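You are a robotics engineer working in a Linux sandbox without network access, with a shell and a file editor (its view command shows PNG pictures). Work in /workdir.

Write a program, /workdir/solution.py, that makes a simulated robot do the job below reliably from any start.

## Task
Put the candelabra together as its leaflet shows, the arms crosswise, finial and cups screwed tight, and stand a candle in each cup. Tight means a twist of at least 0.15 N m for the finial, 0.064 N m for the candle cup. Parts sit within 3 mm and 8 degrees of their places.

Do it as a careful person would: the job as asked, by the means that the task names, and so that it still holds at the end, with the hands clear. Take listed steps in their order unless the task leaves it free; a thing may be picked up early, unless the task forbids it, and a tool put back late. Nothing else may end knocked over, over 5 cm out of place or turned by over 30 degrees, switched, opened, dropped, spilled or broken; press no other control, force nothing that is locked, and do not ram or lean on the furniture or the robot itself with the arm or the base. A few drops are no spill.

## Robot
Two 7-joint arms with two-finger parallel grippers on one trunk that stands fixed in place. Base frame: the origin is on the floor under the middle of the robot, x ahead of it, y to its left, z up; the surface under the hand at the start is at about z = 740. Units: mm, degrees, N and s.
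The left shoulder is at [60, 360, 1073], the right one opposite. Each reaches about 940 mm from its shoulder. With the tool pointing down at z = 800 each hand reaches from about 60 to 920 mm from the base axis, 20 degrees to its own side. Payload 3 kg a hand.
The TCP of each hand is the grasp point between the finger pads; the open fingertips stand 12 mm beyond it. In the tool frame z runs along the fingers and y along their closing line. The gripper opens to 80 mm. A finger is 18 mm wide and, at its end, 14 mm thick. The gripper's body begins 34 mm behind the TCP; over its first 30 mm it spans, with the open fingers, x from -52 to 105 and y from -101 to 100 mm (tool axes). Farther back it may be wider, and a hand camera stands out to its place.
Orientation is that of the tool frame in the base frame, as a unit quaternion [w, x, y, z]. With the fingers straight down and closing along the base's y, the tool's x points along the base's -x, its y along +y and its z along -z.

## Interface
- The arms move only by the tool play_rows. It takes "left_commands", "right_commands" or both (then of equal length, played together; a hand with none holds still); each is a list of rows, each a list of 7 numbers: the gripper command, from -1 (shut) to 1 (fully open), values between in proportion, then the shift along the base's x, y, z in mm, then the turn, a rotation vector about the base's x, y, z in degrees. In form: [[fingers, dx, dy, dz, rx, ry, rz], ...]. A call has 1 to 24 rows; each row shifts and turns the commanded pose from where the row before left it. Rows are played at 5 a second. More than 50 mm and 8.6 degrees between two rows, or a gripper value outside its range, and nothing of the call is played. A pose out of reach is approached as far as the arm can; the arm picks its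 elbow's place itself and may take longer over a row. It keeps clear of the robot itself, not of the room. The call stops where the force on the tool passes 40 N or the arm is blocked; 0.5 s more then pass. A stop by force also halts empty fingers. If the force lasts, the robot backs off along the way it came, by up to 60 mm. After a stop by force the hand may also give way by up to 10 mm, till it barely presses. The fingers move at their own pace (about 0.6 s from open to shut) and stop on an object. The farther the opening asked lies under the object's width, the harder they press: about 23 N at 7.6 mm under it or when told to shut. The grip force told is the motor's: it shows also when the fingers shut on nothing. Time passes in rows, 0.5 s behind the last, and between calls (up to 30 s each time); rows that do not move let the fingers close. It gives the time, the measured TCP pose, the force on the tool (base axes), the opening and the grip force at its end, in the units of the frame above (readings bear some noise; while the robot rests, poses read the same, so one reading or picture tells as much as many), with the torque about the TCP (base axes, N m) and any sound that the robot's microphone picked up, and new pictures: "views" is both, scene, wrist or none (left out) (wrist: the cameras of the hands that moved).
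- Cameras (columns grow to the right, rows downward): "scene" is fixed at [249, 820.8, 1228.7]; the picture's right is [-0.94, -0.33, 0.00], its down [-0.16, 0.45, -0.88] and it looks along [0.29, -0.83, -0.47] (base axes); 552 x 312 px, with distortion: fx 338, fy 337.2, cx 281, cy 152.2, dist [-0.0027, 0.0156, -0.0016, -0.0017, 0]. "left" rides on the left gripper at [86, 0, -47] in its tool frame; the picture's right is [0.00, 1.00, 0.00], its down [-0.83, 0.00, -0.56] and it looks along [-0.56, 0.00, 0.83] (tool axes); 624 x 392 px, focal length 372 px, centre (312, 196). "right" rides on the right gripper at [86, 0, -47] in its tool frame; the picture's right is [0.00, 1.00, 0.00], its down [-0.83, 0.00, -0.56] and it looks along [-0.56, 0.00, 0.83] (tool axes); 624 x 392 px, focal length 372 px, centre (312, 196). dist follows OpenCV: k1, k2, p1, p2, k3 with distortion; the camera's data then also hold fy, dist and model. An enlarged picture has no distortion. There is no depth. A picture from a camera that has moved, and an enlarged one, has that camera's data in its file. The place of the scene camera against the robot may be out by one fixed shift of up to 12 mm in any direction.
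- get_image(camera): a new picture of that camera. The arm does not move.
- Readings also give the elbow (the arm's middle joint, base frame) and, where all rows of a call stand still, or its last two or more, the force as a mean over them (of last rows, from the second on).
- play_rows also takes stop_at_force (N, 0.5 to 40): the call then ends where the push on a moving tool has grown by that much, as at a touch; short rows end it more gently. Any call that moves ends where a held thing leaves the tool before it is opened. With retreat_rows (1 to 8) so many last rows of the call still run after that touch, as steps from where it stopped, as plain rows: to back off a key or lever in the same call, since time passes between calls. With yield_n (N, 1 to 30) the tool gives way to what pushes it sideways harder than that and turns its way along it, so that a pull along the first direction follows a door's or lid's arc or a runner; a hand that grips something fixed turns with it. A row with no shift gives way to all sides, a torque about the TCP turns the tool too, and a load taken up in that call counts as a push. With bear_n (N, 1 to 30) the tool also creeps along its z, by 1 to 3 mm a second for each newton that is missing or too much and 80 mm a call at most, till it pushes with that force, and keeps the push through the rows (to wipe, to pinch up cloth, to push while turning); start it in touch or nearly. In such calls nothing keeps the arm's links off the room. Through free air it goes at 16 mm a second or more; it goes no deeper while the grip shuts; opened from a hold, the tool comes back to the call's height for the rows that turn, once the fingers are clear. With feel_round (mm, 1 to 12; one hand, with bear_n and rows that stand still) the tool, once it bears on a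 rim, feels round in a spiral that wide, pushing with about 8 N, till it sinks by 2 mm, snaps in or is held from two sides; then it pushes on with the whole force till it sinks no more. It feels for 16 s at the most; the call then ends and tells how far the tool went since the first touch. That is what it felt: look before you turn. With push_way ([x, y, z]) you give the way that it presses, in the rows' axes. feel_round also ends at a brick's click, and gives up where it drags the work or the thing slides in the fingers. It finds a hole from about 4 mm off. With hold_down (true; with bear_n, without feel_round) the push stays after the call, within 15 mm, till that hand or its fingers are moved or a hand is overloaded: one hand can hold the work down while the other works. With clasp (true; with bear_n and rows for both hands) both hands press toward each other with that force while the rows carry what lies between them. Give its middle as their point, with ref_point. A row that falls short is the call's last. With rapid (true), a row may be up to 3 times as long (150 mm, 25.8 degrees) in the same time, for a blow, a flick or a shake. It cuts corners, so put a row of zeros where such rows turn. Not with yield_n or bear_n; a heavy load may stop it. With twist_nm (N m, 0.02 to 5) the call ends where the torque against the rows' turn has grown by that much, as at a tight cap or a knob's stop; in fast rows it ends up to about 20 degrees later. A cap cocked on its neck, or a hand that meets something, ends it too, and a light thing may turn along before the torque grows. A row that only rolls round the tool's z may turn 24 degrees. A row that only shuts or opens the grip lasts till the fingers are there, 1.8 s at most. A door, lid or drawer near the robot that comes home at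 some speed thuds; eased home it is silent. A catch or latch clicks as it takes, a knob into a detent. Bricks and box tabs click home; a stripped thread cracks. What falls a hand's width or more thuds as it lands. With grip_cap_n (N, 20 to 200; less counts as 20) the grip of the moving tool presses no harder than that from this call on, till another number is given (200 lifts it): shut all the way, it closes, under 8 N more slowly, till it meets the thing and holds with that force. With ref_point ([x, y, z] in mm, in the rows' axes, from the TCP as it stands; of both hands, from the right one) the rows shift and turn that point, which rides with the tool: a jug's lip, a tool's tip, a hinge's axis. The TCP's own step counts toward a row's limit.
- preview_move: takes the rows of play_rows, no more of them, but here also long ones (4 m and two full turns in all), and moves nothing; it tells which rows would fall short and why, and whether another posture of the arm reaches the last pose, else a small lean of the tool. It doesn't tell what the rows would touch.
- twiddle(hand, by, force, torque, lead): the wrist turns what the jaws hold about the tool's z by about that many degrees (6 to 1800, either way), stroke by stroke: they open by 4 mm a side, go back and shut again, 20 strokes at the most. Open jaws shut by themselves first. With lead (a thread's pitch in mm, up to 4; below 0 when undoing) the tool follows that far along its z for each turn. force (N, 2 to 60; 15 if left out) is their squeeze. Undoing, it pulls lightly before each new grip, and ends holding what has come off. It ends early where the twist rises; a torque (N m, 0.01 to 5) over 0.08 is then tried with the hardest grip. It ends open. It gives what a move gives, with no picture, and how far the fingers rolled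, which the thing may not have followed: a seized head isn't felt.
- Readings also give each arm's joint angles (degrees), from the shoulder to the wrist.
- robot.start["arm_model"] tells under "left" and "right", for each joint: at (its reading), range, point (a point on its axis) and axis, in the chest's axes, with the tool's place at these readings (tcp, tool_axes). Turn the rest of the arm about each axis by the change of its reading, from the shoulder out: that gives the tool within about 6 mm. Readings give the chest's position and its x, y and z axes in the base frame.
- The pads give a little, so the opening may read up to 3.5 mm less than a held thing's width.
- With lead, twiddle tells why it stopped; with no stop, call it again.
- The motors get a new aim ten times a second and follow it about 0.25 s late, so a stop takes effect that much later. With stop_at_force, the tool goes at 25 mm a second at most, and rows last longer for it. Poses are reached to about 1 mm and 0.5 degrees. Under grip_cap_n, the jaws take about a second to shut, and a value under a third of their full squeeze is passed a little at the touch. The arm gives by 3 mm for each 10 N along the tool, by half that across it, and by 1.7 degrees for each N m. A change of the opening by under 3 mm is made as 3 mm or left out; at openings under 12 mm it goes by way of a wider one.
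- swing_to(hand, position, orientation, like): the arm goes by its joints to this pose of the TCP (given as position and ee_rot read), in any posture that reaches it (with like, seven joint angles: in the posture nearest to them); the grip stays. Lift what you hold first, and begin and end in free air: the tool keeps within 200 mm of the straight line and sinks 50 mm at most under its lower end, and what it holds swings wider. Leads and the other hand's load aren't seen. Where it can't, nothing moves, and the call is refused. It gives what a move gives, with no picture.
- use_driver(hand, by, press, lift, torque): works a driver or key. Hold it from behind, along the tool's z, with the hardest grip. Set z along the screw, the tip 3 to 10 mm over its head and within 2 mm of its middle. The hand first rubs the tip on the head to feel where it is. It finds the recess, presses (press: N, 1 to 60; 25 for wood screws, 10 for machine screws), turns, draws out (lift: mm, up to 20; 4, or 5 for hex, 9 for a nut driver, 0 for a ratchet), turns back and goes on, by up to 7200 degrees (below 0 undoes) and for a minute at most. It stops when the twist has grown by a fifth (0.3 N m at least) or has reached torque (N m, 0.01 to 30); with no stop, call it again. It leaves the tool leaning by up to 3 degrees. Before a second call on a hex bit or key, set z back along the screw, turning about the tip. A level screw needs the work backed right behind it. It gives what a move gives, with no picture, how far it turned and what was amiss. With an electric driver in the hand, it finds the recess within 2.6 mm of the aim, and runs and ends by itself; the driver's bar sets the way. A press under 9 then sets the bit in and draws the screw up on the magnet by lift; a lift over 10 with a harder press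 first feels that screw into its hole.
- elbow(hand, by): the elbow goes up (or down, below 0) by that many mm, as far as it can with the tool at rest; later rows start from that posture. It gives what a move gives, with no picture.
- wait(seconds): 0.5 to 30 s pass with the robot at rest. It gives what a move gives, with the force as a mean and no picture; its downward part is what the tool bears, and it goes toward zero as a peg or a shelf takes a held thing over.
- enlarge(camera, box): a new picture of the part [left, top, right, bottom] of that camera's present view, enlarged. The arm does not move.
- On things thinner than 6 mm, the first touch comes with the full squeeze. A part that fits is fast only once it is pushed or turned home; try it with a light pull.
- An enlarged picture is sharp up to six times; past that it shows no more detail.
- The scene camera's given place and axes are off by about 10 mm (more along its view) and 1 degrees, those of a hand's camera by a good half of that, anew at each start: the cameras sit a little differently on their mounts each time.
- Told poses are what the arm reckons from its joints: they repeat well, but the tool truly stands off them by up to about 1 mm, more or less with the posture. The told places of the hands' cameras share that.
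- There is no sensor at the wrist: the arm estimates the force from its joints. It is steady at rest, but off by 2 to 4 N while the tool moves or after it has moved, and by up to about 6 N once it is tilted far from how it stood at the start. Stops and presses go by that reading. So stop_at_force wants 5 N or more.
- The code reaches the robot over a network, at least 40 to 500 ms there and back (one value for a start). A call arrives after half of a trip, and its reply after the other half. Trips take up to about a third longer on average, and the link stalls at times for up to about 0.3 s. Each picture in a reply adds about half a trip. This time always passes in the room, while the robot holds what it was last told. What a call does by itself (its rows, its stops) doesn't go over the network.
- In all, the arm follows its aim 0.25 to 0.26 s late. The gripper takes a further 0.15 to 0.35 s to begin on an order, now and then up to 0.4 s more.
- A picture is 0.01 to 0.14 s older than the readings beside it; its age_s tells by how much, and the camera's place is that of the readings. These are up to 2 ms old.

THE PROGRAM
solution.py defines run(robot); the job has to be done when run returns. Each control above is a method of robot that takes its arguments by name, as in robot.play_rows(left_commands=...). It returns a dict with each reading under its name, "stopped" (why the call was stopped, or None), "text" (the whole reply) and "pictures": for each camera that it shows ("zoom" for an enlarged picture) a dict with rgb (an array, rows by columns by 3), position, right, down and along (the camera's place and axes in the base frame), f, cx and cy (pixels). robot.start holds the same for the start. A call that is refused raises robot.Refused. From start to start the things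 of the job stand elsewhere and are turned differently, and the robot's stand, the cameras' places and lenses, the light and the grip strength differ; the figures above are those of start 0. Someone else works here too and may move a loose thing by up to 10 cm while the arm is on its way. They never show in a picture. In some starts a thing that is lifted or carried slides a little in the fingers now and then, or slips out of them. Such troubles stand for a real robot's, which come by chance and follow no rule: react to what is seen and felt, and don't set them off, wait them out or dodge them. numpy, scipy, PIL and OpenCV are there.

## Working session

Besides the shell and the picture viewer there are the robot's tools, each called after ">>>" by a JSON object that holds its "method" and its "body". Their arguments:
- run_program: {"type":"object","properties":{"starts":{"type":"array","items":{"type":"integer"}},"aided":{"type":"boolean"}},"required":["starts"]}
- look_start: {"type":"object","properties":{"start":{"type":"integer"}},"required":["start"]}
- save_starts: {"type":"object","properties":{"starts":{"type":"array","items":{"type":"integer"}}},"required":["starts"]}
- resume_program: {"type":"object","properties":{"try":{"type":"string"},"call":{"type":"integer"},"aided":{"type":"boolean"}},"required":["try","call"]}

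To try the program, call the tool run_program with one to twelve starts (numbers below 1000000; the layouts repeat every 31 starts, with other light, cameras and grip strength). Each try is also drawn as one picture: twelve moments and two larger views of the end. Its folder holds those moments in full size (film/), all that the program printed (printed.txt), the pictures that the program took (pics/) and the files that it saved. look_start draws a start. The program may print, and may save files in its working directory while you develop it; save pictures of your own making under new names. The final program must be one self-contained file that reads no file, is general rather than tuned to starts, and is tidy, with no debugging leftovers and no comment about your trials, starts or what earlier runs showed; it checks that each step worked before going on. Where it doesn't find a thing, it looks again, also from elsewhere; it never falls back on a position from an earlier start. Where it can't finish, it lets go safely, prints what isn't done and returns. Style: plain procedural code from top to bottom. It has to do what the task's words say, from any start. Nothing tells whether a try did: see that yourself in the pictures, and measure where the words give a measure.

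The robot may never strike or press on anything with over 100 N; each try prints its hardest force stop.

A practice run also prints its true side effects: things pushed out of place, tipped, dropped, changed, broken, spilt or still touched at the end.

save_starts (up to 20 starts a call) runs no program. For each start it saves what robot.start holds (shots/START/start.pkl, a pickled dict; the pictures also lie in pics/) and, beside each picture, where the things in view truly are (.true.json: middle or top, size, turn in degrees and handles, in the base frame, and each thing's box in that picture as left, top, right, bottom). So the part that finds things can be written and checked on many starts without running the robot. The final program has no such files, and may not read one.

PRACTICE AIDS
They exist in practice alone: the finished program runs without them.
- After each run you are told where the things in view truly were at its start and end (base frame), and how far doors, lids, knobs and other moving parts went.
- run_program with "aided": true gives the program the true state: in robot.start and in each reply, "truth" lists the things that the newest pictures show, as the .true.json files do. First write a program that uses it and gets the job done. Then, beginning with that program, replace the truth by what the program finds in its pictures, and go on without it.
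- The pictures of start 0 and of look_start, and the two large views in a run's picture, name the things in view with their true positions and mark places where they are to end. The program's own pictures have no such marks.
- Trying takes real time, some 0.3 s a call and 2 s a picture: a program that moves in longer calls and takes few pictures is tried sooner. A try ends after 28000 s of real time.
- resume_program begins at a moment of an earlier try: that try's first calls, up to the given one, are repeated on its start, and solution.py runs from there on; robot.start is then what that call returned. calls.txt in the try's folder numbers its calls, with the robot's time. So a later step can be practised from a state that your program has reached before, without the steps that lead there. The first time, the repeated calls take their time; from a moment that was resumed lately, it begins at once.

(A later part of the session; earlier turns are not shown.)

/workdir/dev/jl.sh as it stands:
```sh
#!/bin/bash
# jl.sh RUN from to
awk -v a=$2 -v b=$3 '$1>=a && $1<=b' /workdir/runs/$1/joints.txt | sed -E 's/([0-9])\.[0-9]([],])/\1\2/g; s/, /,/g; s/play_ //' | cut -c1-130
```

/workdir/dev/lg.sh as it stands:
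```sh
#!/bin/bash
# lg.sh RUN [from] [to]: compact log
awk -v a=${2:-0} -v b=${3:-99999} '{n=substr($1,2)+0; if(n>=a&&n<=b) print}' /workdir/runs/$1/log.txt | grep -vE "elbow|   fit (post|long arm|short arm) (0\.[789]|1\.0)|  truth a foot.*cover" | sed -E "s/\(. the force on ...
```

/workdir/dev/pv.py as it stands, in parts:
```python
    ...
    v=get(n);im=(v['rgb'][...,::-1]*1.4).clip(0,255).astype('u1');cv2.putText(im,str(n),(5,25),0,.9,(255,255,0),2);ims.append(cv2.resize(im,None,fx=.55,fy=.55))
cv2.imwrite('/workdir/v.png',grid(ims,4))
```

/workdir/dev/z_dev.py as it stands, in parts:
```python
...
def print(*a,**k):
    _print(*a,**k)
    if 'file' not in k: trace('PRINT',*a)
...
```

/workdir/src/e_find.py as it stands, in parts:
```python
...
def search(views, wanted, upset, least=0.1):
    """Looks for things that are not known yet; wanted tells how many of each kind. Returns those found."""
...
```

>>> {"method": "run_program", "body": {"starts": [100,101,102,103,104,105,106,107,108,109,110,111]}}

```text
start 100: the program ran to its end; ended at 1945 s after 892 calls; force stops 0; side effects: none; picture: runs/036_start100/film.png
truly, at the start (base frame, mm): candelabra foot middle [740.0, -83.0, 813.0], turned 11.0 degrees; bell cover middle [503.0, -109.0, 758.0], turned -56.0 degrees; long arm middle [908.0, 260.0, 752.0], turned -18.0 degrees; black bead middle [685.0, 319.0, 758.0], turned 16.0 degrees; short arm middle [718.0, 142.0, 751.0], turned 92.0 degrees; collar middle [615.0, 159.0, 746.0], turned 57.0 degrees; votive candle middle [726.0, -332.0, 763.0], turned -147.0 degrees; votive candle middle [629.0, -487.0, 763.0], turned 78.0 degrees; votive candle middle [403.0, -288.0, 763.0], turned 59.0 degrees; votive candle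 middle [625.0, -208.0, 763.0], turned 92.0 degrees; finial middle [416.0, 123.0, 753.0], turned -78.0 degrees; candle cup middle [625.0, 77.0, 759.0], turned -86.0 degrees; candle cup middle [614.0, -146.0, 759.0], turned -17.0 degrees; candle cup middle [597.0, -40.0, 759.0], turned 97.0 degrees; candle cup middle [525.0, -229.0, 759.0], turned -19.0 degrees
truly, at the end (base frame, mm): candelabra foot middle [550.0, -1.0, 812.0], turned -3.0 degrees; bell cover middle [550.0, -1.0, 778.0], turned -60.0 degrees; long arm middle [550.0, -1.0, 808.0], turned 0.0 degrees; black bead middle [550.0, 0.0, 828.0], turned 20.0 degrees; short arm middle [550.0, -1.0, 857.0], turned 91.0 degrees; collar middle [550.0, -1.0, 866.0], turned 51.0 degrees; votive candle middle [450.0, -1.0, 850.0], turned -120.0 degrees; votive candle middle [651.0, -1.0, 850.0], turned 171.0 degrees; candle cup middle [450.0, -1.0, 830.0], turned 6.0 degrees; candle cup middle [650.0, -1.0, 830.0], turned 76.0 degrees; candle cup middle [549.0, 63.0, 879.0], turned -34.0 degrees; candle cup middle [551.0, -65.0, 879.0], turned -28.0 degrees
the candelabra is complete

start 101: the program ran to its end; ended at 2394 s after 965 calls; force stops 0; side effects: none; picture: runs/036_start101/film.png
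truly, at the start (base frame, mm): candelabra foot middle [679.0, -106.0, 813.0], turned 8.0 degrees; bell cover middle [504.0, 174.0, 758.0], turned -52.0 degrees; long arm middle [602.0, 379.0, 752.0], turned -124.0 degrees; black bead middle [348.0, 226.0, 758.0], turned 164.0 degrees; short arm middle [692.0, 164.0, 751.0], turned 46.0 degrees; collar middle [521.0, 47.0, 746.0], turned 87.0 degrees; votive candle middle [536.0, -240.0, 763.0], turned -29.0 degrees; votive candle middle [611.0, -226.0, 763.0], turned 56.0 degrees; votive candle middle [713.0, -547.0, 763.0], turned -1.0 degrees; votive candle middle [648.0, -297.0, 763.0], turned -95.0 degrees; finial middle [689.0, 15.0, 753.0], turned 50.0 degrees; candle cup middle [376.0, -170.0, 759.0], turned -119.0 degrees; candle cup middle [543.0, -56.0, 759.0], turned 168.0 degrees; candle cup middle [740.0, -393.0, 759.0], turned -52.0 degrees; candle cup middle [739.0, -277.0, 759.0], turned 39.0 degrees; candelabra leaflet middle [903.0, -35.0, 873.0], turned -91.0 degrees
truly, at the end (base frame, mm): candelabra foot middle [580.0, -91.0, 812.0], turned -1.0 degrees; bell cover middle [581.0, -92.0, 778.0], turned -52.0 degrees; long arm middle [580.0, -91.0, 808.0], turned 178.0 degrees; black bead middle [580.0, -91.0, 828.0], turned 162.0 degrees; short arm middle [580.0, -91.0, 857.0], turned -91.0 degrees; collar middle [580.0, -91.0, 866.0], turned 87.0 degrees; votive candle middle [680.0, -93.0, 850.0], turned 79.0 degrees; votive candle middle [581.0, -26.0, 899.0], turned -5.0 degrees; votive candle middle [579.0, -156.0, 899.0], turned 149.0 degrees; votive candle middle [479.0, -87.0, 850.0], turned 81.0 degrees; finial middle [580.0, -91.0, 896.0], turned -43.0 degrees; candle cup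 middle [480.0, -87.0, 830.0], turned 42.0 degrees; candle cup middle [680.0, -94.0, 830.0], turned 74.0 degrees; candle cup middle [579.0, -155.0, 879.0], turned -48.0 degrees; candle cup middle [581.0, -27.0, 879.0], turned -108.0 degrees
setback: the bead slipped out of the fingers
setback: the finial slipped out of the fingers
setback: the finial slipped out of the fingers
setback: the finial slipped out of the fingers
the candelabra is complete

start 102: the program ran to its end; ended at 1879 s after 904 calls; force stops 0; side effects: none; picture: runs/036_start102/film.png
truly, at the start (base frame, mm): candelabra foot middle [576.0, -145.0, 813.0], turned -18.0 degrees; bell cover middle [631.0, 309.0, 758.0], turned 102.0 degrees; long arm middle [390.0, 228.0, 752.0], turned -97.0 degrees; black bead middle [824.0, 239.0, 758.0], turned 70.0 degrees; short arm middle [688.0, 54.0, 751.0], turned 86.0 degrees; collar middle [783.0, 112.0, 746.0], turned 117.0 degrees; votive candle middle [787.0, -215.0, 763.0], turned 58.0 degrees; votive candle middle [623.0, -264.0, 763.0], turned -80.0 degrees; votive candle middle [590.0, -335.0, 763.0], turned 31.0 degrees; votive candle middle [758.0, -43.0, 763.0], turned 130.0 degrees; finial middle [657.0, 196.0, 753.0], turned -29.0 degrees; candle cup middle [378.0, -233.0, 759.0], turned -178.0 degrees; candle cup middle [840.0, -427.0, 759.0], turned 103.0 degrees; candle cup middle [539.0, 14.0, 759.0], turned -21.0 degrees; candle cup middle [746.0, -537.0, 759.0], turned 15.0 degrees
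truly, at the end (base frame, mm): candelabra foot middle [550.0, -117.0, 812.0], turned -2.0 degrees; bell cover middle [550.0, -117.0, 778.0], turned 99.0 degrees; long arm middle [550.0, -118.0, 808.0], turned 178.0 degrees; black bead middle [550.0, -117.0, 828.0], turned 68.0 degrees; short arm middle [550.0, -117.0, 857.0], turned 88.0 degrees; collar middle [550.0, -118.0, 866.0], turned 128.0 degrees; votive candle middle [548.0, -182.0, 899.0], turned 176.0 degrees; votive candle middle [651.0, -121.0, 850.0], turned -22.0 degrees; votive candle middle [552.0, -52.0, 899.0], turned -31.0 degrees; votive candle middle [449.0, -114.0, 850.0], turned -51.0 degrees; finial middle [550.0, -117.0, 896.0], turned -59.0 degrees; candle cup middle [450.0, -114.0, 830.0], turned 122.0 degrees; candle cup middle [552.0, -53.0, 879.0], turned -131.0 degrees; candle cup middle [650.0, -121.0, 830.0], turned -123.0 degrees; candle cup middle [548.0, -181.0, 879.0], turned -156.0 degrees
setback: the cup slipped out of the fingers
the candelabra is complete

start 103: the program ran to its end; ended at 1703 s after 767 calls; force stops 0; side effects: none; picture: runs/036_start103/film.png
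truly, at the start (base frame, mm): candelabra foot middle [613.0, -17.0, 813.0], turned -114.0 degrees; bell cover middle [466.0, 106.0, 758.0], turned 11.0 degrees; long arm middle [781.0, 164.0, 752.0], turned 71.0 degrees; black bead middle [827.0, 338.0, 758.0], turned -27.0 degrees; short arm middle [643.0, 253.0, 751.0], turned -88.0 degrees; collar middle [555.0, 216.0, 746.0], turned -103.0 degrees; votive candle middle [509.0, -405.0, 763.0], turned 125.0 degrees; votive candle middle [778.0, -330.0, 763.0], turned -2.0 degrees; votive candle middle [695.0, -463.0, 763.0], turned 86.0 degrees; votive candle middle [468.0, -107.0, 763.0], turned -177.0 degrees; finial middle [722.0, 422.0, 753.0], turned -26.0 degrees; candle cup middle [623.0, -261.0, 759.0], turned -91.0 degrees; candle cup middle [862.0, -353.0, 759.0], turned 13.0 degrees; candle cup middle [514.0, -309.0, 759.0], turned 28.0 degrees; candle cup middle [705.0, -221.0, 759.0], turned -108.0 degrees
truly, at the end (base frame, mm): candelabra foot middle [614.0, -18.0, 812.0], turned -116.0 degrees; bell cover middle [614.0, -18.0, 778.0], turned 10.0 degrees; long arm middle [613.0, -19.0, 808.0], turned -27.0 degrees; black bead middle [613.0, -20.0, 828.0], turned -25.0 degrees; short arm middle [614.0, -19.0, 857.0], turned -118.0 degrees; collar middle [614.0, -19.0, 866.0], turned -103.0 degrees; votive candle middle [643.0, 39.0, 899.0], turned 97.0 degrees; votive candle middle [525.0, 28.0, 850.0], turned -179.0 degrees; votive candle middle [702.0, -65.0, 850.0], turned -64.0 degrees; finial middle [614.0, -18.0, 896.0], turned -90.0 degrees; candle cup middle [525.0, 27.0, 830.0], turned 79.0 degrees; candle cup middle [584.0, -76.0, 879.0], turned 68.0 degrees; candle cup middle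 [643.0, 38.0, 879.0], turned -104.0 degrees; candle cup middle [702.0, -65.0, 830.0], turned -45.0 degrees
the candelabra is complete

start 104: the program ran to its end; ended at 1835 s after 823 calls; force stops 0; side effects: none; picture: runs/036_start104/film.png
truly, at the start (base frame, mm): candelabra foot middle [646.0, -25.0, 813.0], turned -178.0 degrees; bell cover middle [564.0, -222.0, 758.0], turned 109.0 degrees; long arm middle [839.0, 264.0, 752.0], turned 1.0 degrees; black bead middle [754.0, 30.0, 758.0], turned -154.0 degrees; short arm middle [540.0, 139.0, 751.0], turned -162.0 degrees; collar middle [699.0, 159.0, 746.0], turned 33.0 degrees; votive candle middle [858.0, -328.0, 763.0], turned -177.0 degrees; votive candle middle [373.0, -419.0, 763.0], turned 33.0 degrees; votive candle middle [621.0, -372.0, 763.0], turned -114.0 degrees; votive candle middle [656.0, -441.0, 763.0], turned -15.0 degrees; finial middle [515.0, -72.0, 753.0], turned 55.0 degrees; candle cup middle [652.0, -259.0, 759.0], turned 126.0 degrees; candle cup middle [743.0, -326.0, 759.0], turned 69.0 degrees; candle cup middle [449.0, -325.0, 759.0], turned 109.0 degrees; candle cup middle [614.0, -543.0, 759.0], turned 78.0 degrees; candelabra leaflet middle [899.0, -76.0, 873.0], turned -92.0 degrees
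truly, at the end (base frame, mm): candelabra foot middle [610.0, 31.0, 812.0], turned 177.0 degrees; bell cover middle [610.0, 30.0, 778.0], turned 100.0 degrees; long arm middle [610.0, 31.0, 808.0], turned -3.0 degrees; black bead middle [610.0, 32.0, 828.0], turned -158.0 degrees; short arm middle [610.0, 31.0, 857.0], turned -93.0 degrees; votive candle middle [510.0, 38.0, 850.0], turned 171.0 degrees; finial middle [610.0, 31.0, 896.0], turned -22.0 degrees; candle cup middle [710.0, 26.0, 830.0], turned -136.0 degrees; candle cup middle [510.0, 37.0, 830.0], turned -116.0 degrees; candle cup middle [607.0, -32.0, 879.0], turned 35.0 degrees
the candelabra is complete

start 105: the program ran to its end; ended at 1761 s after 876 calls; force stops 0; side effects: none; picture: runs/036_start105/film.png
truly, at the start (base frame, mm): candelabra foot middle [635.0, -69.0, 813.0], turned -77.0 degrees; bell cover middle [716.0, 142.0, 758.0], turned 63.0 degrees; long arm middle [443.0, 328.0, 752.0], turned 179.0 degrees; black bead middle [535.0, 95.0, 758.0], turned 134.0 degrees; short arm middle [758.0, -48.0, 751.0], turned 85.0 degrees; collar middle [738.0, 258.0, 746.0], turned 26.0 degrees; votive candle middle [699.0, -210.0, 763.0], turned 177.0 degrees; votive candle middle [445.0, -579.0, 763.0], turned 39.0 degrees; votive candle middle [408.0, -303.0, 763.0], turned -136.0 degrees; votive candle middle [815.0, -383.0, 763.0], turned -107.0 degrees; finial middle [478.0, 161.0, 753.0], turned 177.0 degrees; candle cup middle [530.0, -243.0, 759.0], turned 111.0 degrees; candle cup middle [723.0, -561.0, 759.0], turned 4.0 degrees; candle cup middle [488.0, -76.0, 759.0], turned 16.0 degrees; candle cup middle [677.0, -380.0, 759.0], turned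 -78.0 degrees
truly, at the end (base frame, mm): candelabra foot middle [551.0, -63.0, 812.0], turned -92.0 degrees; bell cover middle [551.0, -64.0, 778.0], turned 62.0 degrees; long arm middle [551.0, -63.0, 808.0], turned 179.0 degrees; black bead middle [551.0, -62.0, 828.0], turned 134.0 degrees; short arm middle [550.0, -64.0, 857.0], turned 88.0 degrees; collar middle [551.0, -64.0, 866.0], turned 14.0 degrees; votive candle middle [652.0, -65.0, 850.0], turned -95.0 degrees; votive candle middle [548.0, -129.0, 899.0], turned 78.0 degrees; votive candle middle [450.0, -60.0, 850.0], turned 44.0 degrees; votive candle middle [553.0, 1.0, 899.0], turned 171.0 degrees; finial middle [551.0, -63.0, 896.0], turned 30.0 degrees; candle cup middle [451.0, -61.0, 830.0], turned -88.0 degrees; candle cup middle [548.0, -128.0, 879.0], turned -178.0 degrees; candle cup middle [651.0, -65.0, 830.0], turned 99.0 degrees; candle cup middle [552.0, 0.0, 879.0], turned -151.0 degrees
the candelabra is complete

start 106: the program ran to its end; ended at 1730 s after 821 calls; force stops 0; side effects: none; picture: runs/036_start106/film.png
truly, at the start (base frame, mm): candelabra foot middle [694.0, 23.0, 813.0], turned -166.0 degrees; bell cover middle [578.0, 287.0, 758.0], turned -20.0 degrees; long arm middle [729.0, 428.0, 752.0], turned -23.0 degrees; black bead middle [822.0, 117.0, 758.0], turned -136.0 degrees; short arm middle [873.0, 281.0, 751.0], turned -157.0 degrees; collar middle [647.0, 188.0, 746.0], turned 55.0 degrees; votive candle middle [777.0, -173.0, 763.0], turned -79.0 degrees; votive candle middle [839.0, -259.0, 763.0], turned -179.0 degrees; votive candle middle [733.0, -342.0, 763.0], turned 72.0 degrees; votive candle middle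 [672.0, -438.0, 763.0], turned 6.0 degrees; finial middle [656.0, 270.0, 753.0], turned -128.0 degrees; candle cup middle [881.0, -129.0, 759.0], turned -119.0 degrees; candle cup middle [526.0, -230.0, 759.0], turned -120.0 degrees; candle cup middle [721.0, -98.0, 759.0], turned 180.0 degrees; candle cup middle [760.0, -234.0, 759.0], turned 5.0 degrees
truly, at the end (base frame, mm): candelabra foot middle [609.0, 32.0, 812.0], turned 178.0 degrees; bell cover middle [609.0, 32.0, 778.0], turned -20.0 degrees; long arm middle [609.0, 32.0, 808.0], turned -2.0 degrees; black bead middle [610.0, 32.0, 828.0], turned 170.0 degrees; short arm middle [609.0, 32.0, 857.0], turned -92.0 degrees; collar middle [609.0, 31.0, 866.0], turned 55.0 degrees; votive candle middle [710.0, 29.0, 850.0], turned 9.0 degrees; votive candle middle [508.0, 34.0, 850.0], turned -1.0 degrees; votive candle middle [611.0, 96.0, 899.0], turned 21.0 degrees; votive candle middle [608.0, -33.0, 899.0], turned 145.0 degrees; finial middle [609.0, 32.0, 896.0], turned 44.0 degrees; candle cup middle [607.0, -32.0, 879.0], turned 139.0 degrees; candle cup middle [509.0, 35.0, 830.0], turned 63.0 degrees; candle cup middle [709.0, 29.0, 830.0], turned -94.0 degrees; candle cup middle [611.0, 96.0, 879.0], turned -76.0 degrees
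the candelabra is complete

start 107: the program ran to its end; ended at 1951 s after 906 calls; force stops 0; side effects: none; picture: runs/036_start107/film.png
truly, at the start (base frame, mm): candelabra foot middle [486.0, -19.0, 813.0], turned 75.0 degrees; bell cover middle [693.0, 19.0, 758.0], turned 73.0 degrees; long arm middle [773.0, 213.0, 752.0], turned -85.0 degrees; black bead middle [773.0, -56.0, 758.0], turned 31.0 degrees; short arm middle [685.0, 239.0, 751.0], turned -79.0 degrees; collar middle [593.0, 152.0, 746.0], turned 45.0 degrees; votive candle middle [536.0, -323.0, 763.0], turned 174.0 degrees; votive candle middle [795.0, -171.0, 763.0], turned 169.0 degrees; votive candle middle [732.0, -184.0, 763.0], turned 64.0 degrees; votive candle middle [710.0, -284.0, 763.0], turned -89.0 degrees; finial middle [430.0, 293.0, 753.0], turned 135.0 degrees; candle cup middle [527.0, -175.0, 759.0], turned -100.0 degrees; candle cup middle [654.0, -148.0, 759.0], turned -59.0 degrees; candle cup middle [636.0, -72.0, 759.0], turned 100.0 degrees; candle cup middle [677.0, -456.0, 759.0], turned 180.0 degrees
truly, at the end (base frame, mm): candelabra foot middle [485.0, -19.0, 812.0], turned 73.0 degrees; bell cover middle [485.0, -19.0, 778.0], turned 68.0 degrees; long arm middle [485.0, -19.0, 808.0], turned -19.0 degrees; black bead middle [486.0, -19.0, 828.0], turned 33.0 degrees; short arm middle [486.0, -19.0, 857.0], turned -109.0 degrees; collar middle [485.0, -19.0, 866.0], turned 41.0 degrees; votive candle middle [390.0, 12.0, 850.0], turned -5.0 degrees; votive candle middle [506.0, 42.0, 899.0], turned 140.0 degrees; votive candle middle [581.0, -52.0, 850.0], turned 165.0 degrees; votive candle middle [464.0, -80.0,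 899.0], turned 32.0 degrees; finial middle [485.0, -19.0, 896.0], turned 39.0 degrees; candle cup middle [580.0, -51.0, 830.0], turned -29.0 degrees; candle cup middle [391.0, 13.0, 830.0], turned 112.0 degrees; candle cup middle [506.0, 41.0, 879.0], turned -43.0 degrees; candle cup middle [465.0, -80.0, 879.0], turned -179.0 degrees
setback: the long arm does not go on
setback: the bead slipped out of the fingers
the candelabra is complete

start 108: the program ran to its end; ended at 1689 s after 790 calls; force stops 0; side effects: none; picture: runs/036_start108/film.png
truly, at the start (base frame, mm): candelabra foot middle [658.0, -87.0, 813.0], turned -5.0 degrees; bell cover middle [466.0, -65.0, 758.0], turned -15.0 degrees; long arm middle [718.0, 202.0, 752.0], turned -161.0 degrees; black bead middle [407.0, 50.0, 758.0], turned 81.0 degrees; short arm middle [668.0, 367.0, 751.0], turned -94.0 degrees; collar middle [584.0, 64.0, 746.0], turned -78.0 degrees; votive candle middle [542.0, -306.0, 763.0], turned 4.0 degrees; votive candle middle [651.0, -296.0, 763.0], turned -39.0 degrees; votive candle middle [726.0, -321.0, 763.0], turned -170.0 degrees; votive candle middle [754.0, -208.0, 763.0], turned -63.0 degrees; finial middle [519.0, 180.0, 753.0], turned -174.0 degrees; candle cup middle [469.0, -274.0, 759.0], turned 126.0 degrees; candle cup middle [760.0, -544.0, 759.0], turned -28.0 degrees; candle cup middle [632.0, -522.0, 759.0], turned 4.0 degrees; candle cup middle [834.0, -396.0, 759.0], turned 153.0 degrees; candelabra leaflet middle [904.0, -90.0, 873.0], turned -90.0 degrees
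truly, at the end (base frame, mm): candelabra foot middle [607.0, -30.0, 812.0], turned -4.0 degrees; bell cover middle [608.0, -31.0, 778.0], turned -33.0 degrees; long arm middle [607.0, -30.0, 808.0], turned 178.0 degrees; black bead middle [608.0, -30.0, 828.0], turned 80.0 degrees; short arm middle [607.0, -30.0, 857.0], turned -92.0 degrees; collar middle [608.0, -30.0, 866.0], turned -75.0 degrees; votive candle middle [610.0, 34.0, 899.0], turned -58.0 degrees; votive candle middle [506.0, -26.0, 850.0], turned 140.0 degrees; votive candle middle [604.0, -95.0, 899.0], turned -22.0 degrees; votive candle middle [707.0, -34.0, 850.0], turned 85.0 degrees; finial middle [607.0, -30.0, 896.0], turned -137.0 degrees; candle cup middle [707.0, -34.0, 830.0], turned -151.0 degrees; candle cup middle [604.0, -94.0, 879.0], turned -67.0 degrees; candle cup middle [610.0, 34.0, 879.0], turned -67.0 degrees; candle cup middle [507.0, -26.0, 830.0], turned 22.0 degrees
the candelabra is complete

start 109: the program ran to its end; ended at 1825 s after 900 calls; force stops 0; side effects: none; picture: runs/036_start109/film.png
truly, at the start (base frame, mm): candelabra foot middle [667.0, -65.0, 813.0], turned -79.0 degrees; bell cover middle [485.0, -61.0, 758.0], turned -21.0 degrees; long arm middle [593.0, 343.0, 752.0], turned 3.0 degrees; black bead middle [666.0, 93.0, 758.0], turned 176.0 degrees; short arm middle [800.0, 203.0, 751.0], turned -85.0 degrees; collar middle [529.0, 180.0, 746.0], turned 68.0 degrees; votive candle middle [889.0, -384.0, 763.0], turned 143.0 degrees; votive candle middle [736.0, -329.0, 763.0], turned 101.0 degrees; votive candle middle [593.0, -194.0, 763.0], turned -103.0 degrees; votive candle middle [513.0, -189.0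, 763.0], turned 83.0 degrees; finial middle [565.0, 414.0, 753.0], turned 35.0 degrees; candle cup middle [733.0, -260.0, 759.0], turned 16.0 degrees; candle cup middle [612.0, -289.0, 759.0], turned -39.0 degrees; candle cup middle [737.0, -533.0, 759.0], turned -144.0 degrees; candle cup middle [795.0, -163.0, 759.0], turned 62.0 degrees; candelabra leaflet middle [954.0, -40.0, 873.0], turned -90.0 degrees
truly, at the end (base frame, mm): candelabra foot middle [609.0, -28.0, 812.0], turned -92.0 degrees; bell cover middle [608.0, -28.0, 778.0], turned -32.0 degrees; long arm middle [609.0, -28.0, 808.0], turned -4.0 degrees; black bead middle [609.0, -29.0, 828.0], turned -179.0 degrees; short arm middle [608.0, -29.0, 857.0], turned -92.0 degrees; collar middle [609.0, -28.0, 866.0], turned 65.0 degrees; votive candle middle [606.0, -93.0, 899.0], turned -119.0 degrees; votive candle middle [610.0, 36.0, 899.0], turned 38.0 degrees; votive candle middle [708.0, -35.0, 850.0], turned -17.0 degrees; votive candle middle [508.0, -21.0, 850.0], turned -102.0 degrees; finial middle [609.0, -28.0, 896.0], turned 86.0 degrees; candle cup middle [610.0, 35.0, 879.0], turned -10.0 degrees; candle cup middle [509.0, -21.0, 830.0], turned 137.0 degrees; candle cup middle [607.0, -93.0, 879.0], turned 40.0 degrees; candle cup middle [708.0, -36.0, 830.0], turned -163.0 degrees
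setback: the bell cover is not where it was seen
setback: the finial slipped out of the fingers
the candelabra is complete

start 110: the program ran to its end; ended at 1798 s after 836 calls; force stops 0; side effects: none; picture: runs/036_start110/film.png
truly, at the start (base frame, mm): candelabra foot middle [671.0, -135.0, 813.0], turned -51.0 degrees; bell cover middle [414.0, -49.0, 758.0], turned 64.0 degrees; long arm middle [721.0, 112.0, 752.0], turned 89.0 degrees; black bead middle [631.0, 355.0, 758.0], turned 18.0 degrees; short arm middle [619.0, 130.0, 751.0], turned -109.0 degrees; collar middle [536.0, -71.0, 746.0], turned 26.0 degrees; votive candle middle [474.0, -471.0, 763.0], turned 85.0 degrees; votive candle middle [493.0, -540.0, 763.0], turned -105.0 degrees; votive candle middle [742.0, -258.0, 763.0], turned 177.0 degrees; votive candle middle [767.0, -442.0, 763.0], turned 140.0 degrees; finial middle [625.0, 274.0, 753.0], turned 47.0 degrees; candle cup middle [614.0, -276.0, 759.0], turned 149.0 degrees; candle cup middle [402.0, -349.0, 759.0], turned 164.0 degrees; candle cup middle [521.0, -177.0, 759.0], turned -159.0 degrees; candle cup middle [469.0, -262.0, 759.0], turned 41.0 degrees; candelabra leaflet middle [904.0, -90.0, 873.0], turned -90.0 degrees
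truly, at the end (base frame, mm): candelabra foot middle [606.0, -30.0, 812.0], turned -97.0 degrees; bell cover middle [605.0, -30.0, 778.0], turned 53.0 degrees; long arm middle [605.0, -31.0, 808.0], turned -5.0 degrees; black bead middle [605.0, -31.0, 828.0], turned 13.0 degrees; short arm middle [606.0, -31.0, 857.0], turned -95.0 degrees; collar middle [605.0, -30.0, 866.0], turned 16.0 degrees; votive candle middle [610.0, 34.0, 899.0], turned 40.0 degrees; votive candle middle [600.0, -95.0, 899.0], turned 31.0 degrees; votive candle middle [706.0, -39.0, 850.0], turned -49.0 degrees; votive candle middle [505.0, -22.0, 850.0], turned -34.0 degrees; finial middle [606.0, -30.0, 896.0], turned 46.0 degrees; candle cup middle [506.0, -22.0, 830.0], turned -40.0 degrees; candle cup middle [601.0, -94.0, 879.0], turned 103.0 degrees; candle cup middle [705.0, -39.0, 830.0], turned -79.0 degrees; candle cup middle [611.0, 33.0, 879.0], turned -32.0 degrees
setback: the short arm is not where it was seen
the candelabra is complete

start 111: the program ran to its end; ended at 1971 s after 807 calls; force stops 0; side effects: none; picture: runs/036_start111/film.png
truly, at the start (base frame, mm): candelabra foot middle [782.0, -51.0, 813.0], turned -74.0 degrees; bell cover middle [687.0, 233.0, 758.0], turned 9.0 degrees; long arm middle [831.0, 200.0, 752.0], turned -94.0 degrees; black bead middle [755.0, 156.0, 758.0], turned 87.0 degrees; short arm middle [632.0, 133.0, 751.0], turned -1.0 degrees; collar middle [672.0, 315.0, 746.0], turned 78.0 degrees; votive candle middle [632.0, -128.0, 763.0], turned -115.0 degrees; votive candle middle [562.0, -103.0, 763.0], turned 92.0 degrees; votive candle middle [912.0, -395.0, 763.0], turned -36.0 degrees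; votive candle middle [505.0, -232.0, 763.0], turned 161.0 degrees; finial middle [580.0, 254.0, 753.0], turned 6.0 degrees; candle cup middle [813.0, -223.0, 759.0], turned -142.0 degrees; candle cup middle [732.0, -279.0, 759.0], turned -6.0 degrees; candle cup middle [681.0, -207.0, 759.0], turned -170.0 degrees; candle cup middle [620.0, -405.0, 759.0], turned -146.0 degrees
truly, at the end (base frame, mm): candelabra foot middle [489.0, 29.0, 812.0], turned -2.0 degrees; bell cover middle [490.0, 29.0, 778.0], turned 3.0 degrees; long arm middle [490.0, 28.0, 808.0], turned 178.0 degrees; black bead middle [489.0, 28.0, 828.0], turned 85.0 degrees; short arm middle [490.0, 29.0, 857.0], turned 88.0 degrees; collar middle [490.0, 29.0, 866.0], turned 77.0 degrees; votive candle middle [389.0, 32.0, 850.0], turned 62.0 degrees; votive candle middle [590.0, 24.0, 850.0], turned 140.0 degrees; votive candle middle [488.0, -36.0, 899.0], turned 61.0 degrees; votive candle middle [491.0, 93.0, 899.0], turned 118.0 degrees; finial middle [489.0, 29.0, 896.0], turned -29.0 degrees; candle cup middle [492.0, 92.0, 879.0], turned 162.0 degrees; candle cup middle [390.0, 32.0, 830.0], turned 171.0 degrees; candle cup middle [590.0, 24.0, 830.0], turned -78.0 degrees; candle cup middle [487.0, -35.0, 879.0], turned -150.0 degrees
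the candelabra is complete
```

View /workdir/runs/036_start100/film.png

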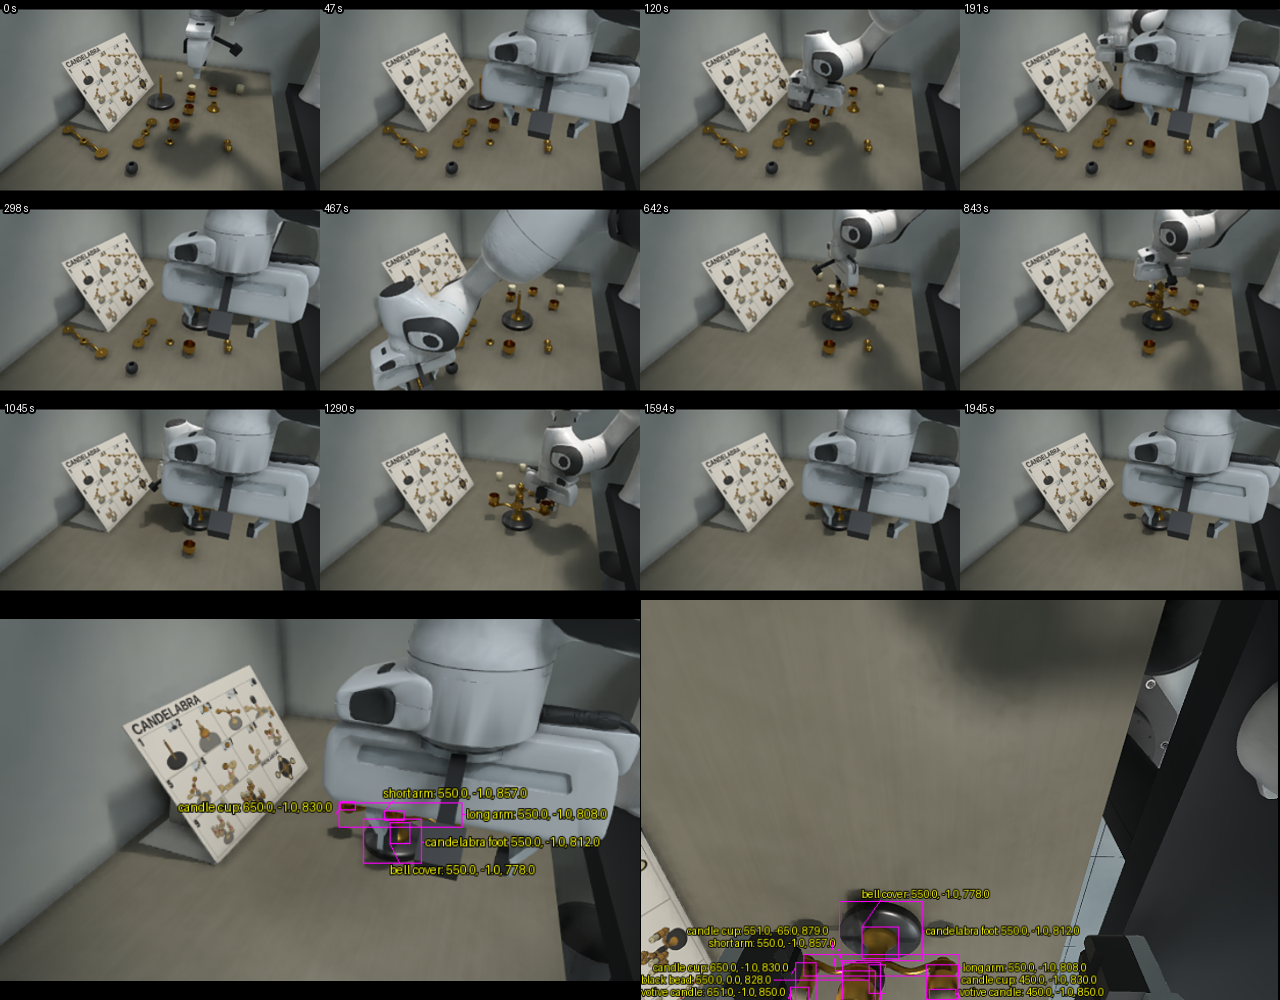

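```bash
cd /workdir; ls runs/036_start100/film | tail -5; ls runs/036_start100 | grep -v pkl; cat runs/036_start100/printed.txt; rm -rf src_old4; cp -r src src_old4
```

```text
07_843s.png
08_1045s.png
09_1290s.png
10_1594s.png
11_1945s.png
calls.txt
film
film.png
joints.txt
log.txt
pics
printed.txt
solution.py
the candelabra is complete
```

```bash
cd /workdir; cat > dev/last.py <<'E'
# last.py RUNNUMBER : last picture of each try of that run
import sys,glob,os,cv2,numpy as np
ims=[]
for d in sorted(glob.glob('/workdir/runs/%s_*'%sys.argv[1])):
    fs=sorted([f for f in glob.glob(d+'/pics/*.png') if 'scene' not in f],key=lambda f:int(os.path.basename(f).split('_')[0]))
    im=cv2.resize(cv2.imread(fs[-1]),None,fx=.55,fy=.55);cv2.putText(im,d.split('start')[-1],(4,20),0,.7,(255,255,0),2);ims.append(im)
while len(ims)%4: ims.append(ims[0]*0)
cv2.imwrite('/workdir/v.png',np.vstack([np.hstack(ims[i:i+4]) for i in range(0,len(ims),4)]))
E
python3 dev/last.py 036; for s in $(seq 100 111); do echo "$s: $(grep -c 'put on' runs/036_start$s/log.txt) probes; $(grep -c leant runs/036_start$s/log.txt) leant; $(grep -E 'seated' runs/036_start$s/log.txt | awk '{printf "%s ", $NF}')"; done; W=170 dev/lg.sh 036_start107 | grep -E "put on long|grip long|PRINT|width long|fit post|fit long" | head -40
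```

```text
100: 20 probes; 0 leant; -0.56 0.19 0.00 0.10 0.73 6.82 -0.16 -0.76 -0.14 -0.30 -0.43 0.00 0.00 0.00 0.00 
101: 18 probes; 0 leant; 1.11 0.65 0.00 -0.02 0.15 -0.12 -0.35 -0.08 -0.75 -0.67 0.00 0.00 0.00 0.00 
102: 21 probes; 0 leant; 0.07 0.65 0.00 0.30 0.37 0.11 0.73 -0.14 0.04 0.02 0.00 0.00 0.00 0.00 
103: 19 probes; 0 leant; -1.19 0.41 0.00 -0.00 -0.04 0.05 -0.09 -0.04 -0.13 -0.43 0.00 0.00 0.00 0.00 
104: 21 probes; 0 leant; -1.71 0.14 0.00 -0.06 0.88 -0.77 0.01 0.02 -0.20 -0.11 0.00 0.00 0.00 0.00 
105: 25 probes; 0 leant; 0.63 0.45 0.00 -0.36 1.19 0.63 -0.14 0.06 -0.28 -0.35 0.00 0.00 0.00 0.00 
106: 18 probes; 0 leant; -0.35 0.54 0.00 0.13 0.43 -0.05 0.14 -0.02 0.29 0.08 0.00 0.00 0.00 0.00 
107: 35 probes; 0 leant; 0.48 0.80 0.00 0.05 0.19 -0.17 -0.56 -0.78 -0.75 -0.75 0.00 0.00 0.00 0.00 
108: 23 probes; 0 leant; -1.26 0.36 0.00 0.15 -0.04 -0.11 -0.82 -0.04 -0.36 -0.16 0.00 0.00 0.00 0.00 
109: 15 probes; 0 leant; -0.14 -0.23 0.00 0.36 0.49 0.46 -0.23 -0.09 -0.27 -0.14 0.00 0.00 0.00 0.00 
110: 19 probes; 0 leant; 0.86 0.08 0.00 0.40 0.60 0.31 -0.22 -0.09 0.03 -0.03 0.00 0.00 0.00 0.00 
111: 17 probes; 0 leant; -1.76 -0.01 0.00 -0.19 -0.39 -0.41 0.02 -0.11 0.07 -0.08 0.00 0.00 0.00 0.00 
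#174 t280 width long arm left 24.80 25.40 [-84.9, -0.1, -0.2]
#182 t291    grip long arm [1.0, 1.0, 1.0, 1.0, 0.25] [-1.0, -0.0, 1.4] free 1.00 [-1.7, -0.2, 2.2] 0.76
#190 t303    grip long arm [1.0, 1.0, 1.0, 1.0, 0.36] [0.1, 0.0, -0.0] free 1.00 [-0.5, -0.0, 0.8] 0.63
#190 t303 put on long arm [0.0, 0.0] left 29.35 above seat 73.60 [-1.7, -1.8, 0.3]
#195 t309 put on long arm [-1.3, 0.0] left 30.36 above seat 74.61 [-2.0, -1.2, -1.1]
#200 t315 put on long arm [1.3, 0.0] left 29.56 above seat 73.81 [0.5, -1.9, -1.9]
#205 t321 put on long arm [-0.6, 1.1] left 30.56 above seat 74.81 [-2.2, -0.1, 0.2]
#210 t327 put on long arm [-0.6, -1.1] left 31.36 above seat 75.61 [-1.9, -0.3, 0.8]
#215 t334 put on long arm [0.6, 1.1] left 30.86 above seat 75.11 [-1.4, -1.3, -0.6]
#222 t341    grip long arm [1.0, 1.0, 1.0, 1.0, 0.18] [-0.0, 0.0, 0.1] free 1.00 [-0.9, 0.0, 1.2] 0.96
#222 t341 put on long arm [0.6, -1.1] left 30.50 above seat 74.61 [-1.4, 0.1, -0.6]
#227 t347 put on long arm [-2.0, 1.1] left 30.40 above seat 74.51 [-2.1, 1.1, -0.3]
#232 t353 put on long arm [-2.0, -1.1] left 31.30 above seat 75.41 [-1.8, 0.7, -0.7]
#237 t359 put on long arm [2.0, 1.1] left 30.80 above seat 74.91 [-2.0, 1.3, 0.7]
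#240 t363 put on long arm [2.0, -1.1] left 31.10 above seat 75.21 [-1.2, 0.0, 0.2]
#245 t369 put on long arm [-2.6, 0.0] left 30.80 above seat 74.91 [-1.5, -0.1, 0.5]
#252 t376    grip long arm [1.0, 1.0, 1.0, 1.0, 0.31] [-0.1, 0.0, 0.2] free 1.00 [-0.3, 0.2, 0.4] 0.89
#252 t376 put on long arm [2.6, 0.0] left 31.29 above seat 75.21 [-1.8, -0.6, -0.2]
#257 t383 put on long arm [0.0, 2.3] left 30.99 above seat 74.91 [-0.9, -1.2, -1.5]
#262 t389 put on long arm [0.0, -2.3] left 31.49 above seat 75.41 [-2.3, -1.5, -2.2]
#265 t393 put on long arm [-1.3, 2.3] left 31.19 above seat 75.11 [-1.7, -0.3, -0.4]
#270 t399 put on long arm [-1.3, -2.3] left 31.59 above seat 75.51 [-1.6, 1.2, -1.6]
#274 t404 put on long arm [1.3, 2.3] left 31.19 above seat 75.11 [-0.8, 1.2, -0.5]
#280 t410    grip long arm [1.0, 1.0, 1.0, 1.0, 0.36] [-0.1, -0.0, 0.2] free 1.00 [-0.7, -0.0, 1.0] 0.16
#280 t410 put on long arm [1.3, -2.3] left 31.02 above seat 74.71 [-0.6, 1.2, -1.3]
#282 t414 PRINT setback: the long arm does not go on
#293 t429    grip long arm [1.0, 1.0, 1.0, 1.0, 0.24] [0.1, 0.0, -0.2] free 1.00 [0.1, 0.1, -0.2] 0.27
#306 t451 width long arm left 24.80 25.20 [-40.0, -0.2, -0.1]
#313 t460    grip long arm [1.0, 1.0, 1.0, 1.0, 0.28] [-0.9, -0.0, 1.1] free 1.00 [-1.6, -0.0, 1.9] 0.28
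#319 t473 put on long arm [0.0, 0.0] left 0.45 above seat 45.50 [-1.5, -1.3, -0.5]
#341 t507 PRINT setback: the bead slipped out of the fingers
#656 t1376    fit post 0.62 [-0.2, -0.0, 0.0] <485.3,-18.7,740.0 y-17.1 t0.0>
#656 t1376    fit post 0.62 [-0.1, -0.0, 0.0] <485.1,-18.7,740.0 y-17.1 t0.0>
#900 t1939 PRINT the candelabra is complete
```

View /workdir/v.png

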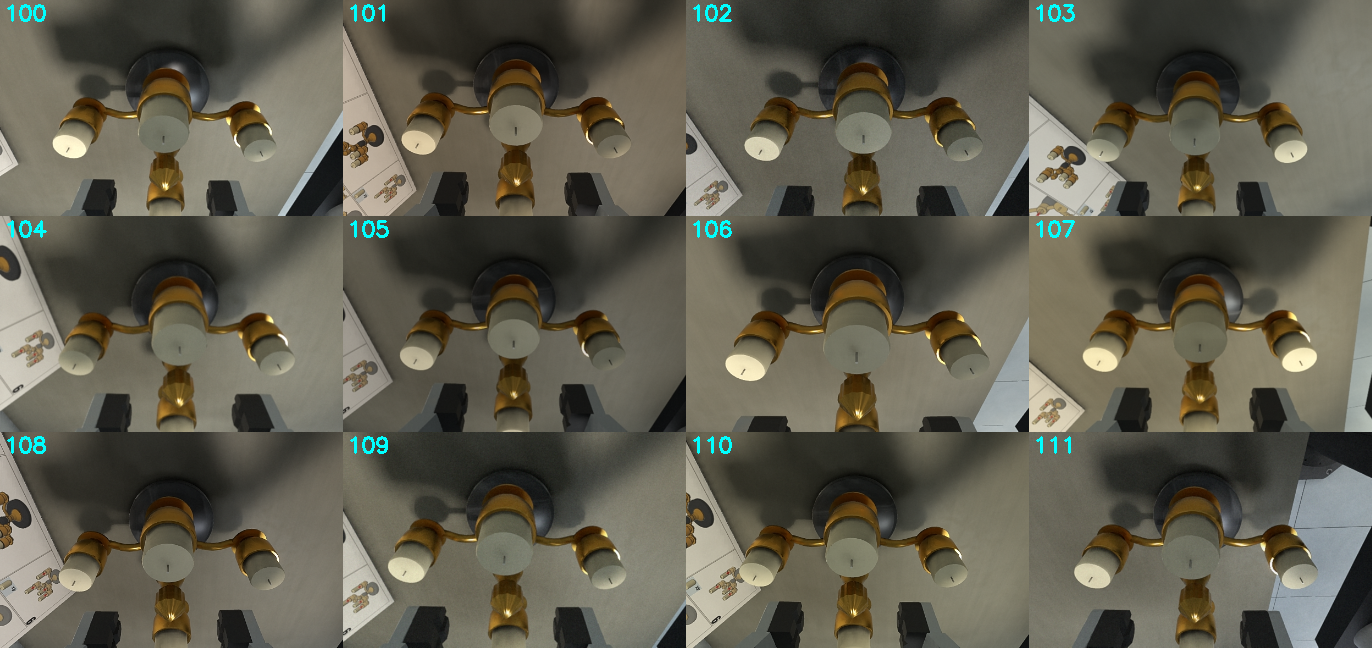

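```bash
cd /workdir; awk '{n=substr($1,2)+0; if(n>=60&&n<=330) print}' runs/036_start107/log.txt | grep -E "fit post|fit long|site|seated" | cut -c1-150; dev/jl.sh 036_start107 183 190 | cut -c1-170;  dev/jl.sh 036_start107 314 320 | cut -c1-170; ls runs/036_start107/aim_*; cat dev/aimv.py
```

```text
#65 t86    fit post 0.98 [-0.4, 0.1, 0.0] <486.0,-19.2,740.0 y-9.0 t0.0>
#65 t86 site <486.0,-19.2,740.0 y-9.0 t0.0>
#110 t179    fit post 0.92 [0.1, -0.1, 0.0] <486.1,-19.3,740.0 y-12.8 t0.0>
#135 t214    fit post 0.77 [0.1, -0.5, -0.0] <486.3,-19.7,740.0 y-17.1 t0.0>
#135 t214 CHECKPOINT site
#150 t237    fit post 0.88 [0.5, -0.1, -0.0] <486.3,-19.3,740.0 y-16.5 t0.0>
#162 t258    fit post 0.85 [-0.3, -0.2, 0.0] <486.1,-19.5,740.0 y-16.5 t0.0>
#162 t258 seated bell cover 0.48
#169 t271    fit long arm 0.98 [-0.3, 0.7, 0.0] <772.9,213.0,740.0 y94.9 t0.0>
#182 t291    fit post 0.86 [-0.6, 0.6, 0.0] <485.5,-19.0,740.0 y-16.5 t0.0>
#301 t441    fit long arm 0.95 [0.6, -0.5, 0.0] <381.6,-181.1,740.0 y140.0 t0.0>
#313 t460    fit post 0.89 [0.2, 0.1, 0.0] <485.7,-18.9,740.0 y-16.5 t0.0>
#324 t478    fit post 0.86 [-0.0, -0.0, 0.0] <485.7,-18.9,740.0 y-16.5 t0.0>
#324 t478    fit long arm 0.93 [0.0, -0.3, 0.8] <485.7,-19.2,796.8 y-16.4 t0.0>
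#324 t478 seated long arm 0.80
183 l 293 [485,-18,921] [-16,0,-0] e [184,255,1357] j [39,15,3,123,-1,42,26] F [-1,2,-2] -0.05 w 24.8
184 l 294 [486,-18,915] [-16,0,-0] e [186,253,1355] j [39,16,3,123,-1,42,26] F [-0,1,-2] -0.02 w 24.8
185 l 295 [486,-18,915] [-16,0,-0] e [186,253,1355] j [39,16,3,123,-1,42,26] F [-0,1,-2] -0.02 w 24.8
186 l 296 [486,-19,914] [-16,0,-0] e [187,253,1354] j [39,16,3,122,-1,42,26] F [-0,1,-2] 0.05 w 24.8
187 l 297 [485,-19,915] [-16,0,-0] e [186,253,1355] j [39,16,3,123,-1,42,26] F [-0,1,-2] 0.03 w 24.8
188 l 302 [486,-19,884] [-16,0,-0] e [196,239,1344] j [41,19,0,123,0,38,25] F [-1,-1,0] 0.06 w 24.8
314 l 462 [486,-18,921] [-16,-0,-0] e [179,249,1356] j [45,15,-3,122,2,43,24] F [-2,-0,-1] 0.08 w 24.8
315 l 463 [486,-18,914] [-16,-0,-0] e [182,246,1354] j [44,16,-3,122,2,42,24] F [-2,-1,-2] -0.03 w 24.8
316 l 464 [486,-18,914] [-16,-0,-0] e [182,246,1354] j [44,16,-3,122,2,42,24] F [-2,-1,-2] -0.04 w 24.8
317 l 465 [486,-19,914] [-16,-0,-0] e [182,246,1353] j [44,16,-3,122,2,42,24] F [-1,-0,-2] -0.02 w 24.8
318 l 471 [486,-19,866] [-16,-0,-0] e [197,225,1337] j [47,22,-5,123,4,36,23] F [-2,-0,-2] 0.01 w 24.8
319 l 473 [486,-19,854] [-16,-0,-0] e [202,220,1332] j [47,23,-5,123,4,35,22] F [-1,-1,-0] 0.06 w 24.8
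320 l 474 [486,-19,854] [-16,-0,-0] e [202,220,1332] j [47,23,-5,123,4,35,22] F [-1,-1,0] 0.06 w 39.8
runs/036_start107/aim_150.pkl
runs/036_start107/aim_182.pkl
runs/036_start107/aim_313.pkl
runs/036_start107/aim_364.pkl
runs/036_start107/aim_398.pkl
runs/036_start107/aim_435.pkl
runs/036_start107/aim_500.pkl
runs/036_start107/aim_562.pkl
runs/036_start107/aim_620.pkl
runs/036_start107/aim_681.pkl
runs/036_start107/aim_737.pkl
runs/036_start107/aim_793.pkl
runs/036_start107/aim_825.pkl
runs/036_start107/aim_854.pkl
runs/036_start107/aim_888.pkl
# python3 aimv.py RUN n1 n2 ... : overlays of kept views
from vis import *
import pickle
def get(run,name):
    st,views=pickle.load(open(f'/workdir/runs/{run}/{name}.pkl','rb'))
    state.clear();state.update(st)
    return [dict(v,rgb=v['rgb'].astype('f4')) for v in views]
def show(views,extra=(),k=1):
    ims=[]
    for v in views:
        items=[(t['kind'],v['tool']@t['grip'] if state['held'].get(v['hand']) is t else t['pose']) for t in state['things'] if t['kind']!='leaflet']
        ims.append(overlay(v,items+list(extra),k))
    return ims
def grid(ims,c):
    while len(ims)%c: ims.append(ims[0]*0)
    return np.vstack([np.hstack(ims[i:i+c]) for i in range(0,len(ims),c)])
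if __name__=='__main__':
    ims=[]
    for n in sys.argv[2:]: ims+=show(get(sys.argv[1],n if '_' in n else 'aim_'+n))
    cv2.imwrite('/workdir/v.png',grid(ims,2))
```

```bash
cd /workdir; python3 - <<'E'
import glob,re,collections
C=collections.defaultdict(list)
for d in sorted(glob.glob('runs/036_*')+glob.glob('runs/031_*')):
    seq=[]
    for l in open(d+'/log.txt'):
        m=re.search(r'put on (.*) \[(.*), (.*)\] left (\S+) above seat (\S+)',l)
        if m:
            k,x,y,left,ab=m.group(1),*map(float,m.groups()[1:])
            if x==0 and y==0: seq.append([k,[]])
            seq[-1][1].append((x,y,ab))
    for k,p in seq: C[k].append((d[5:],p))
for k,L in C.items():
    print(k,collections.Counter(len(p) for _,p in L).most_common())
    for d,p in L:
        if len(p)>2 or (len(p)>1 and 'arm' in k): print('   ',d,[round(a,1) for _,_,a in p],p[-1][:2])
E
```

```text
bell cover [(1, 22), (4, 1), (2, 1)]
    036_start104 [109.6, 87.5, 64.2, 55.0] (-0.6, 1.1)
long arm [(1, 16), (2, 3), (5, 2), (3, 2), (10, 1), (19, 1)]
    031_start64 [73.2, 43.7] (-1.3, 0.0)
    031_start68 [74.0, 43.5] (-1.3, 0.0)
    031_start70 [72.8, 72.3, 73.3, 74.1, 40.8] (-0.6, -1.1)
    031_start72 [75.2, 75.1, 75.8, 75.2, 75.7, 75.9, 75.5, 75.7, 53.6, 48.3] (2.0, 1.1)
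    036_start100 [74.8, 75.2, 45.1] (1.3, 0.0)
    036_start101 [73.7, 44.0] (-1.3, 0.0)
    036_start107 [73.6, 74.6, 73.8, 74.8, 75.6, 75.1, 74.6, 74.5, 75.4, 74.9, 75.2, 74.9, 75.2, 74.9, 75.4, 75.1, 75.5, 75.1, 74.7] (1.3, -2.3)
    036_start108 [73.7, 75.4, 74.1, 74.5, 44.6] (-0.6, -1.1)
    036_start111 [73.7, 46.5, 43.1] (1.3, 0.0)
bead [(1, 21), (3, 2)]
    031_start62 [61.2, 61.3, 19.6] (1.3, 0.0)
    036_start106 [58.7, 59.9, 17.6] (1.3, 0.0)
short arm [(1, 15), (3, 5), (7, 1), (4, 1), (10, 1)]
    031_start52 [23.7, 23.4, 23.7, 24.3, 24.0, 23.1, 0.4] (0.6, -1.1)
    031_start70 [22.4, 24.0, 6.9, 1.3] (-0.6, 1.1)
    036_start101 [23.9, 24.4, 0.8] (1.3, 0.0)
    036_start102 [24.7, 24.8, 0.8] (1.3, 0.0)
    036_start104 [22.5, 13.8, 0.8] (1.3, 0.0)
    036_start105 [22.8, 23.9, 22.6, 24.7, 24.6, 23.3, 24.3, 24.0, 24.4, 0.0] (2.0, 1.1)
    036_start107 [23.3, 22.7, 0.1] (1.3, 0.0)
    036_start110 [24.3, 24.6, 1.1] (1.3, 0.0)
collar [(1, 22), (3, 1)]
    031_start73 [10.7, 9.7, 0.5] (1.3, 0.0)
finial [(1, 20), (3, 3)]
    036_start100 [12.2, 13.8, 5.9] (1.3, 0.0)
    036_start104 [11.5, 12.5, 5.4] (1.3, 0.0)
    036_start110 [13.0, 13.5, 7.4] (1.3, 0.0)
cup [(1, 86), (2, 2), (4, 1), (5, 1), (3, 1)]
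    031_start62 [8.1, 7.0, 8.7, 2.1] (-0.6, 1.1)
    036_start102 [8.8, 7.5, 8.2, 8.1, 3.3] (-0.6, -1.1)
    036_start108 [8.1, 8.0, 3.0] (1.3, 0.0)
candle [(1, 60), (2, 27), (4, 1)]
    036_start103 [20.5, 19.6, 22.4, 1.4] (-0.6, 1.1)
```

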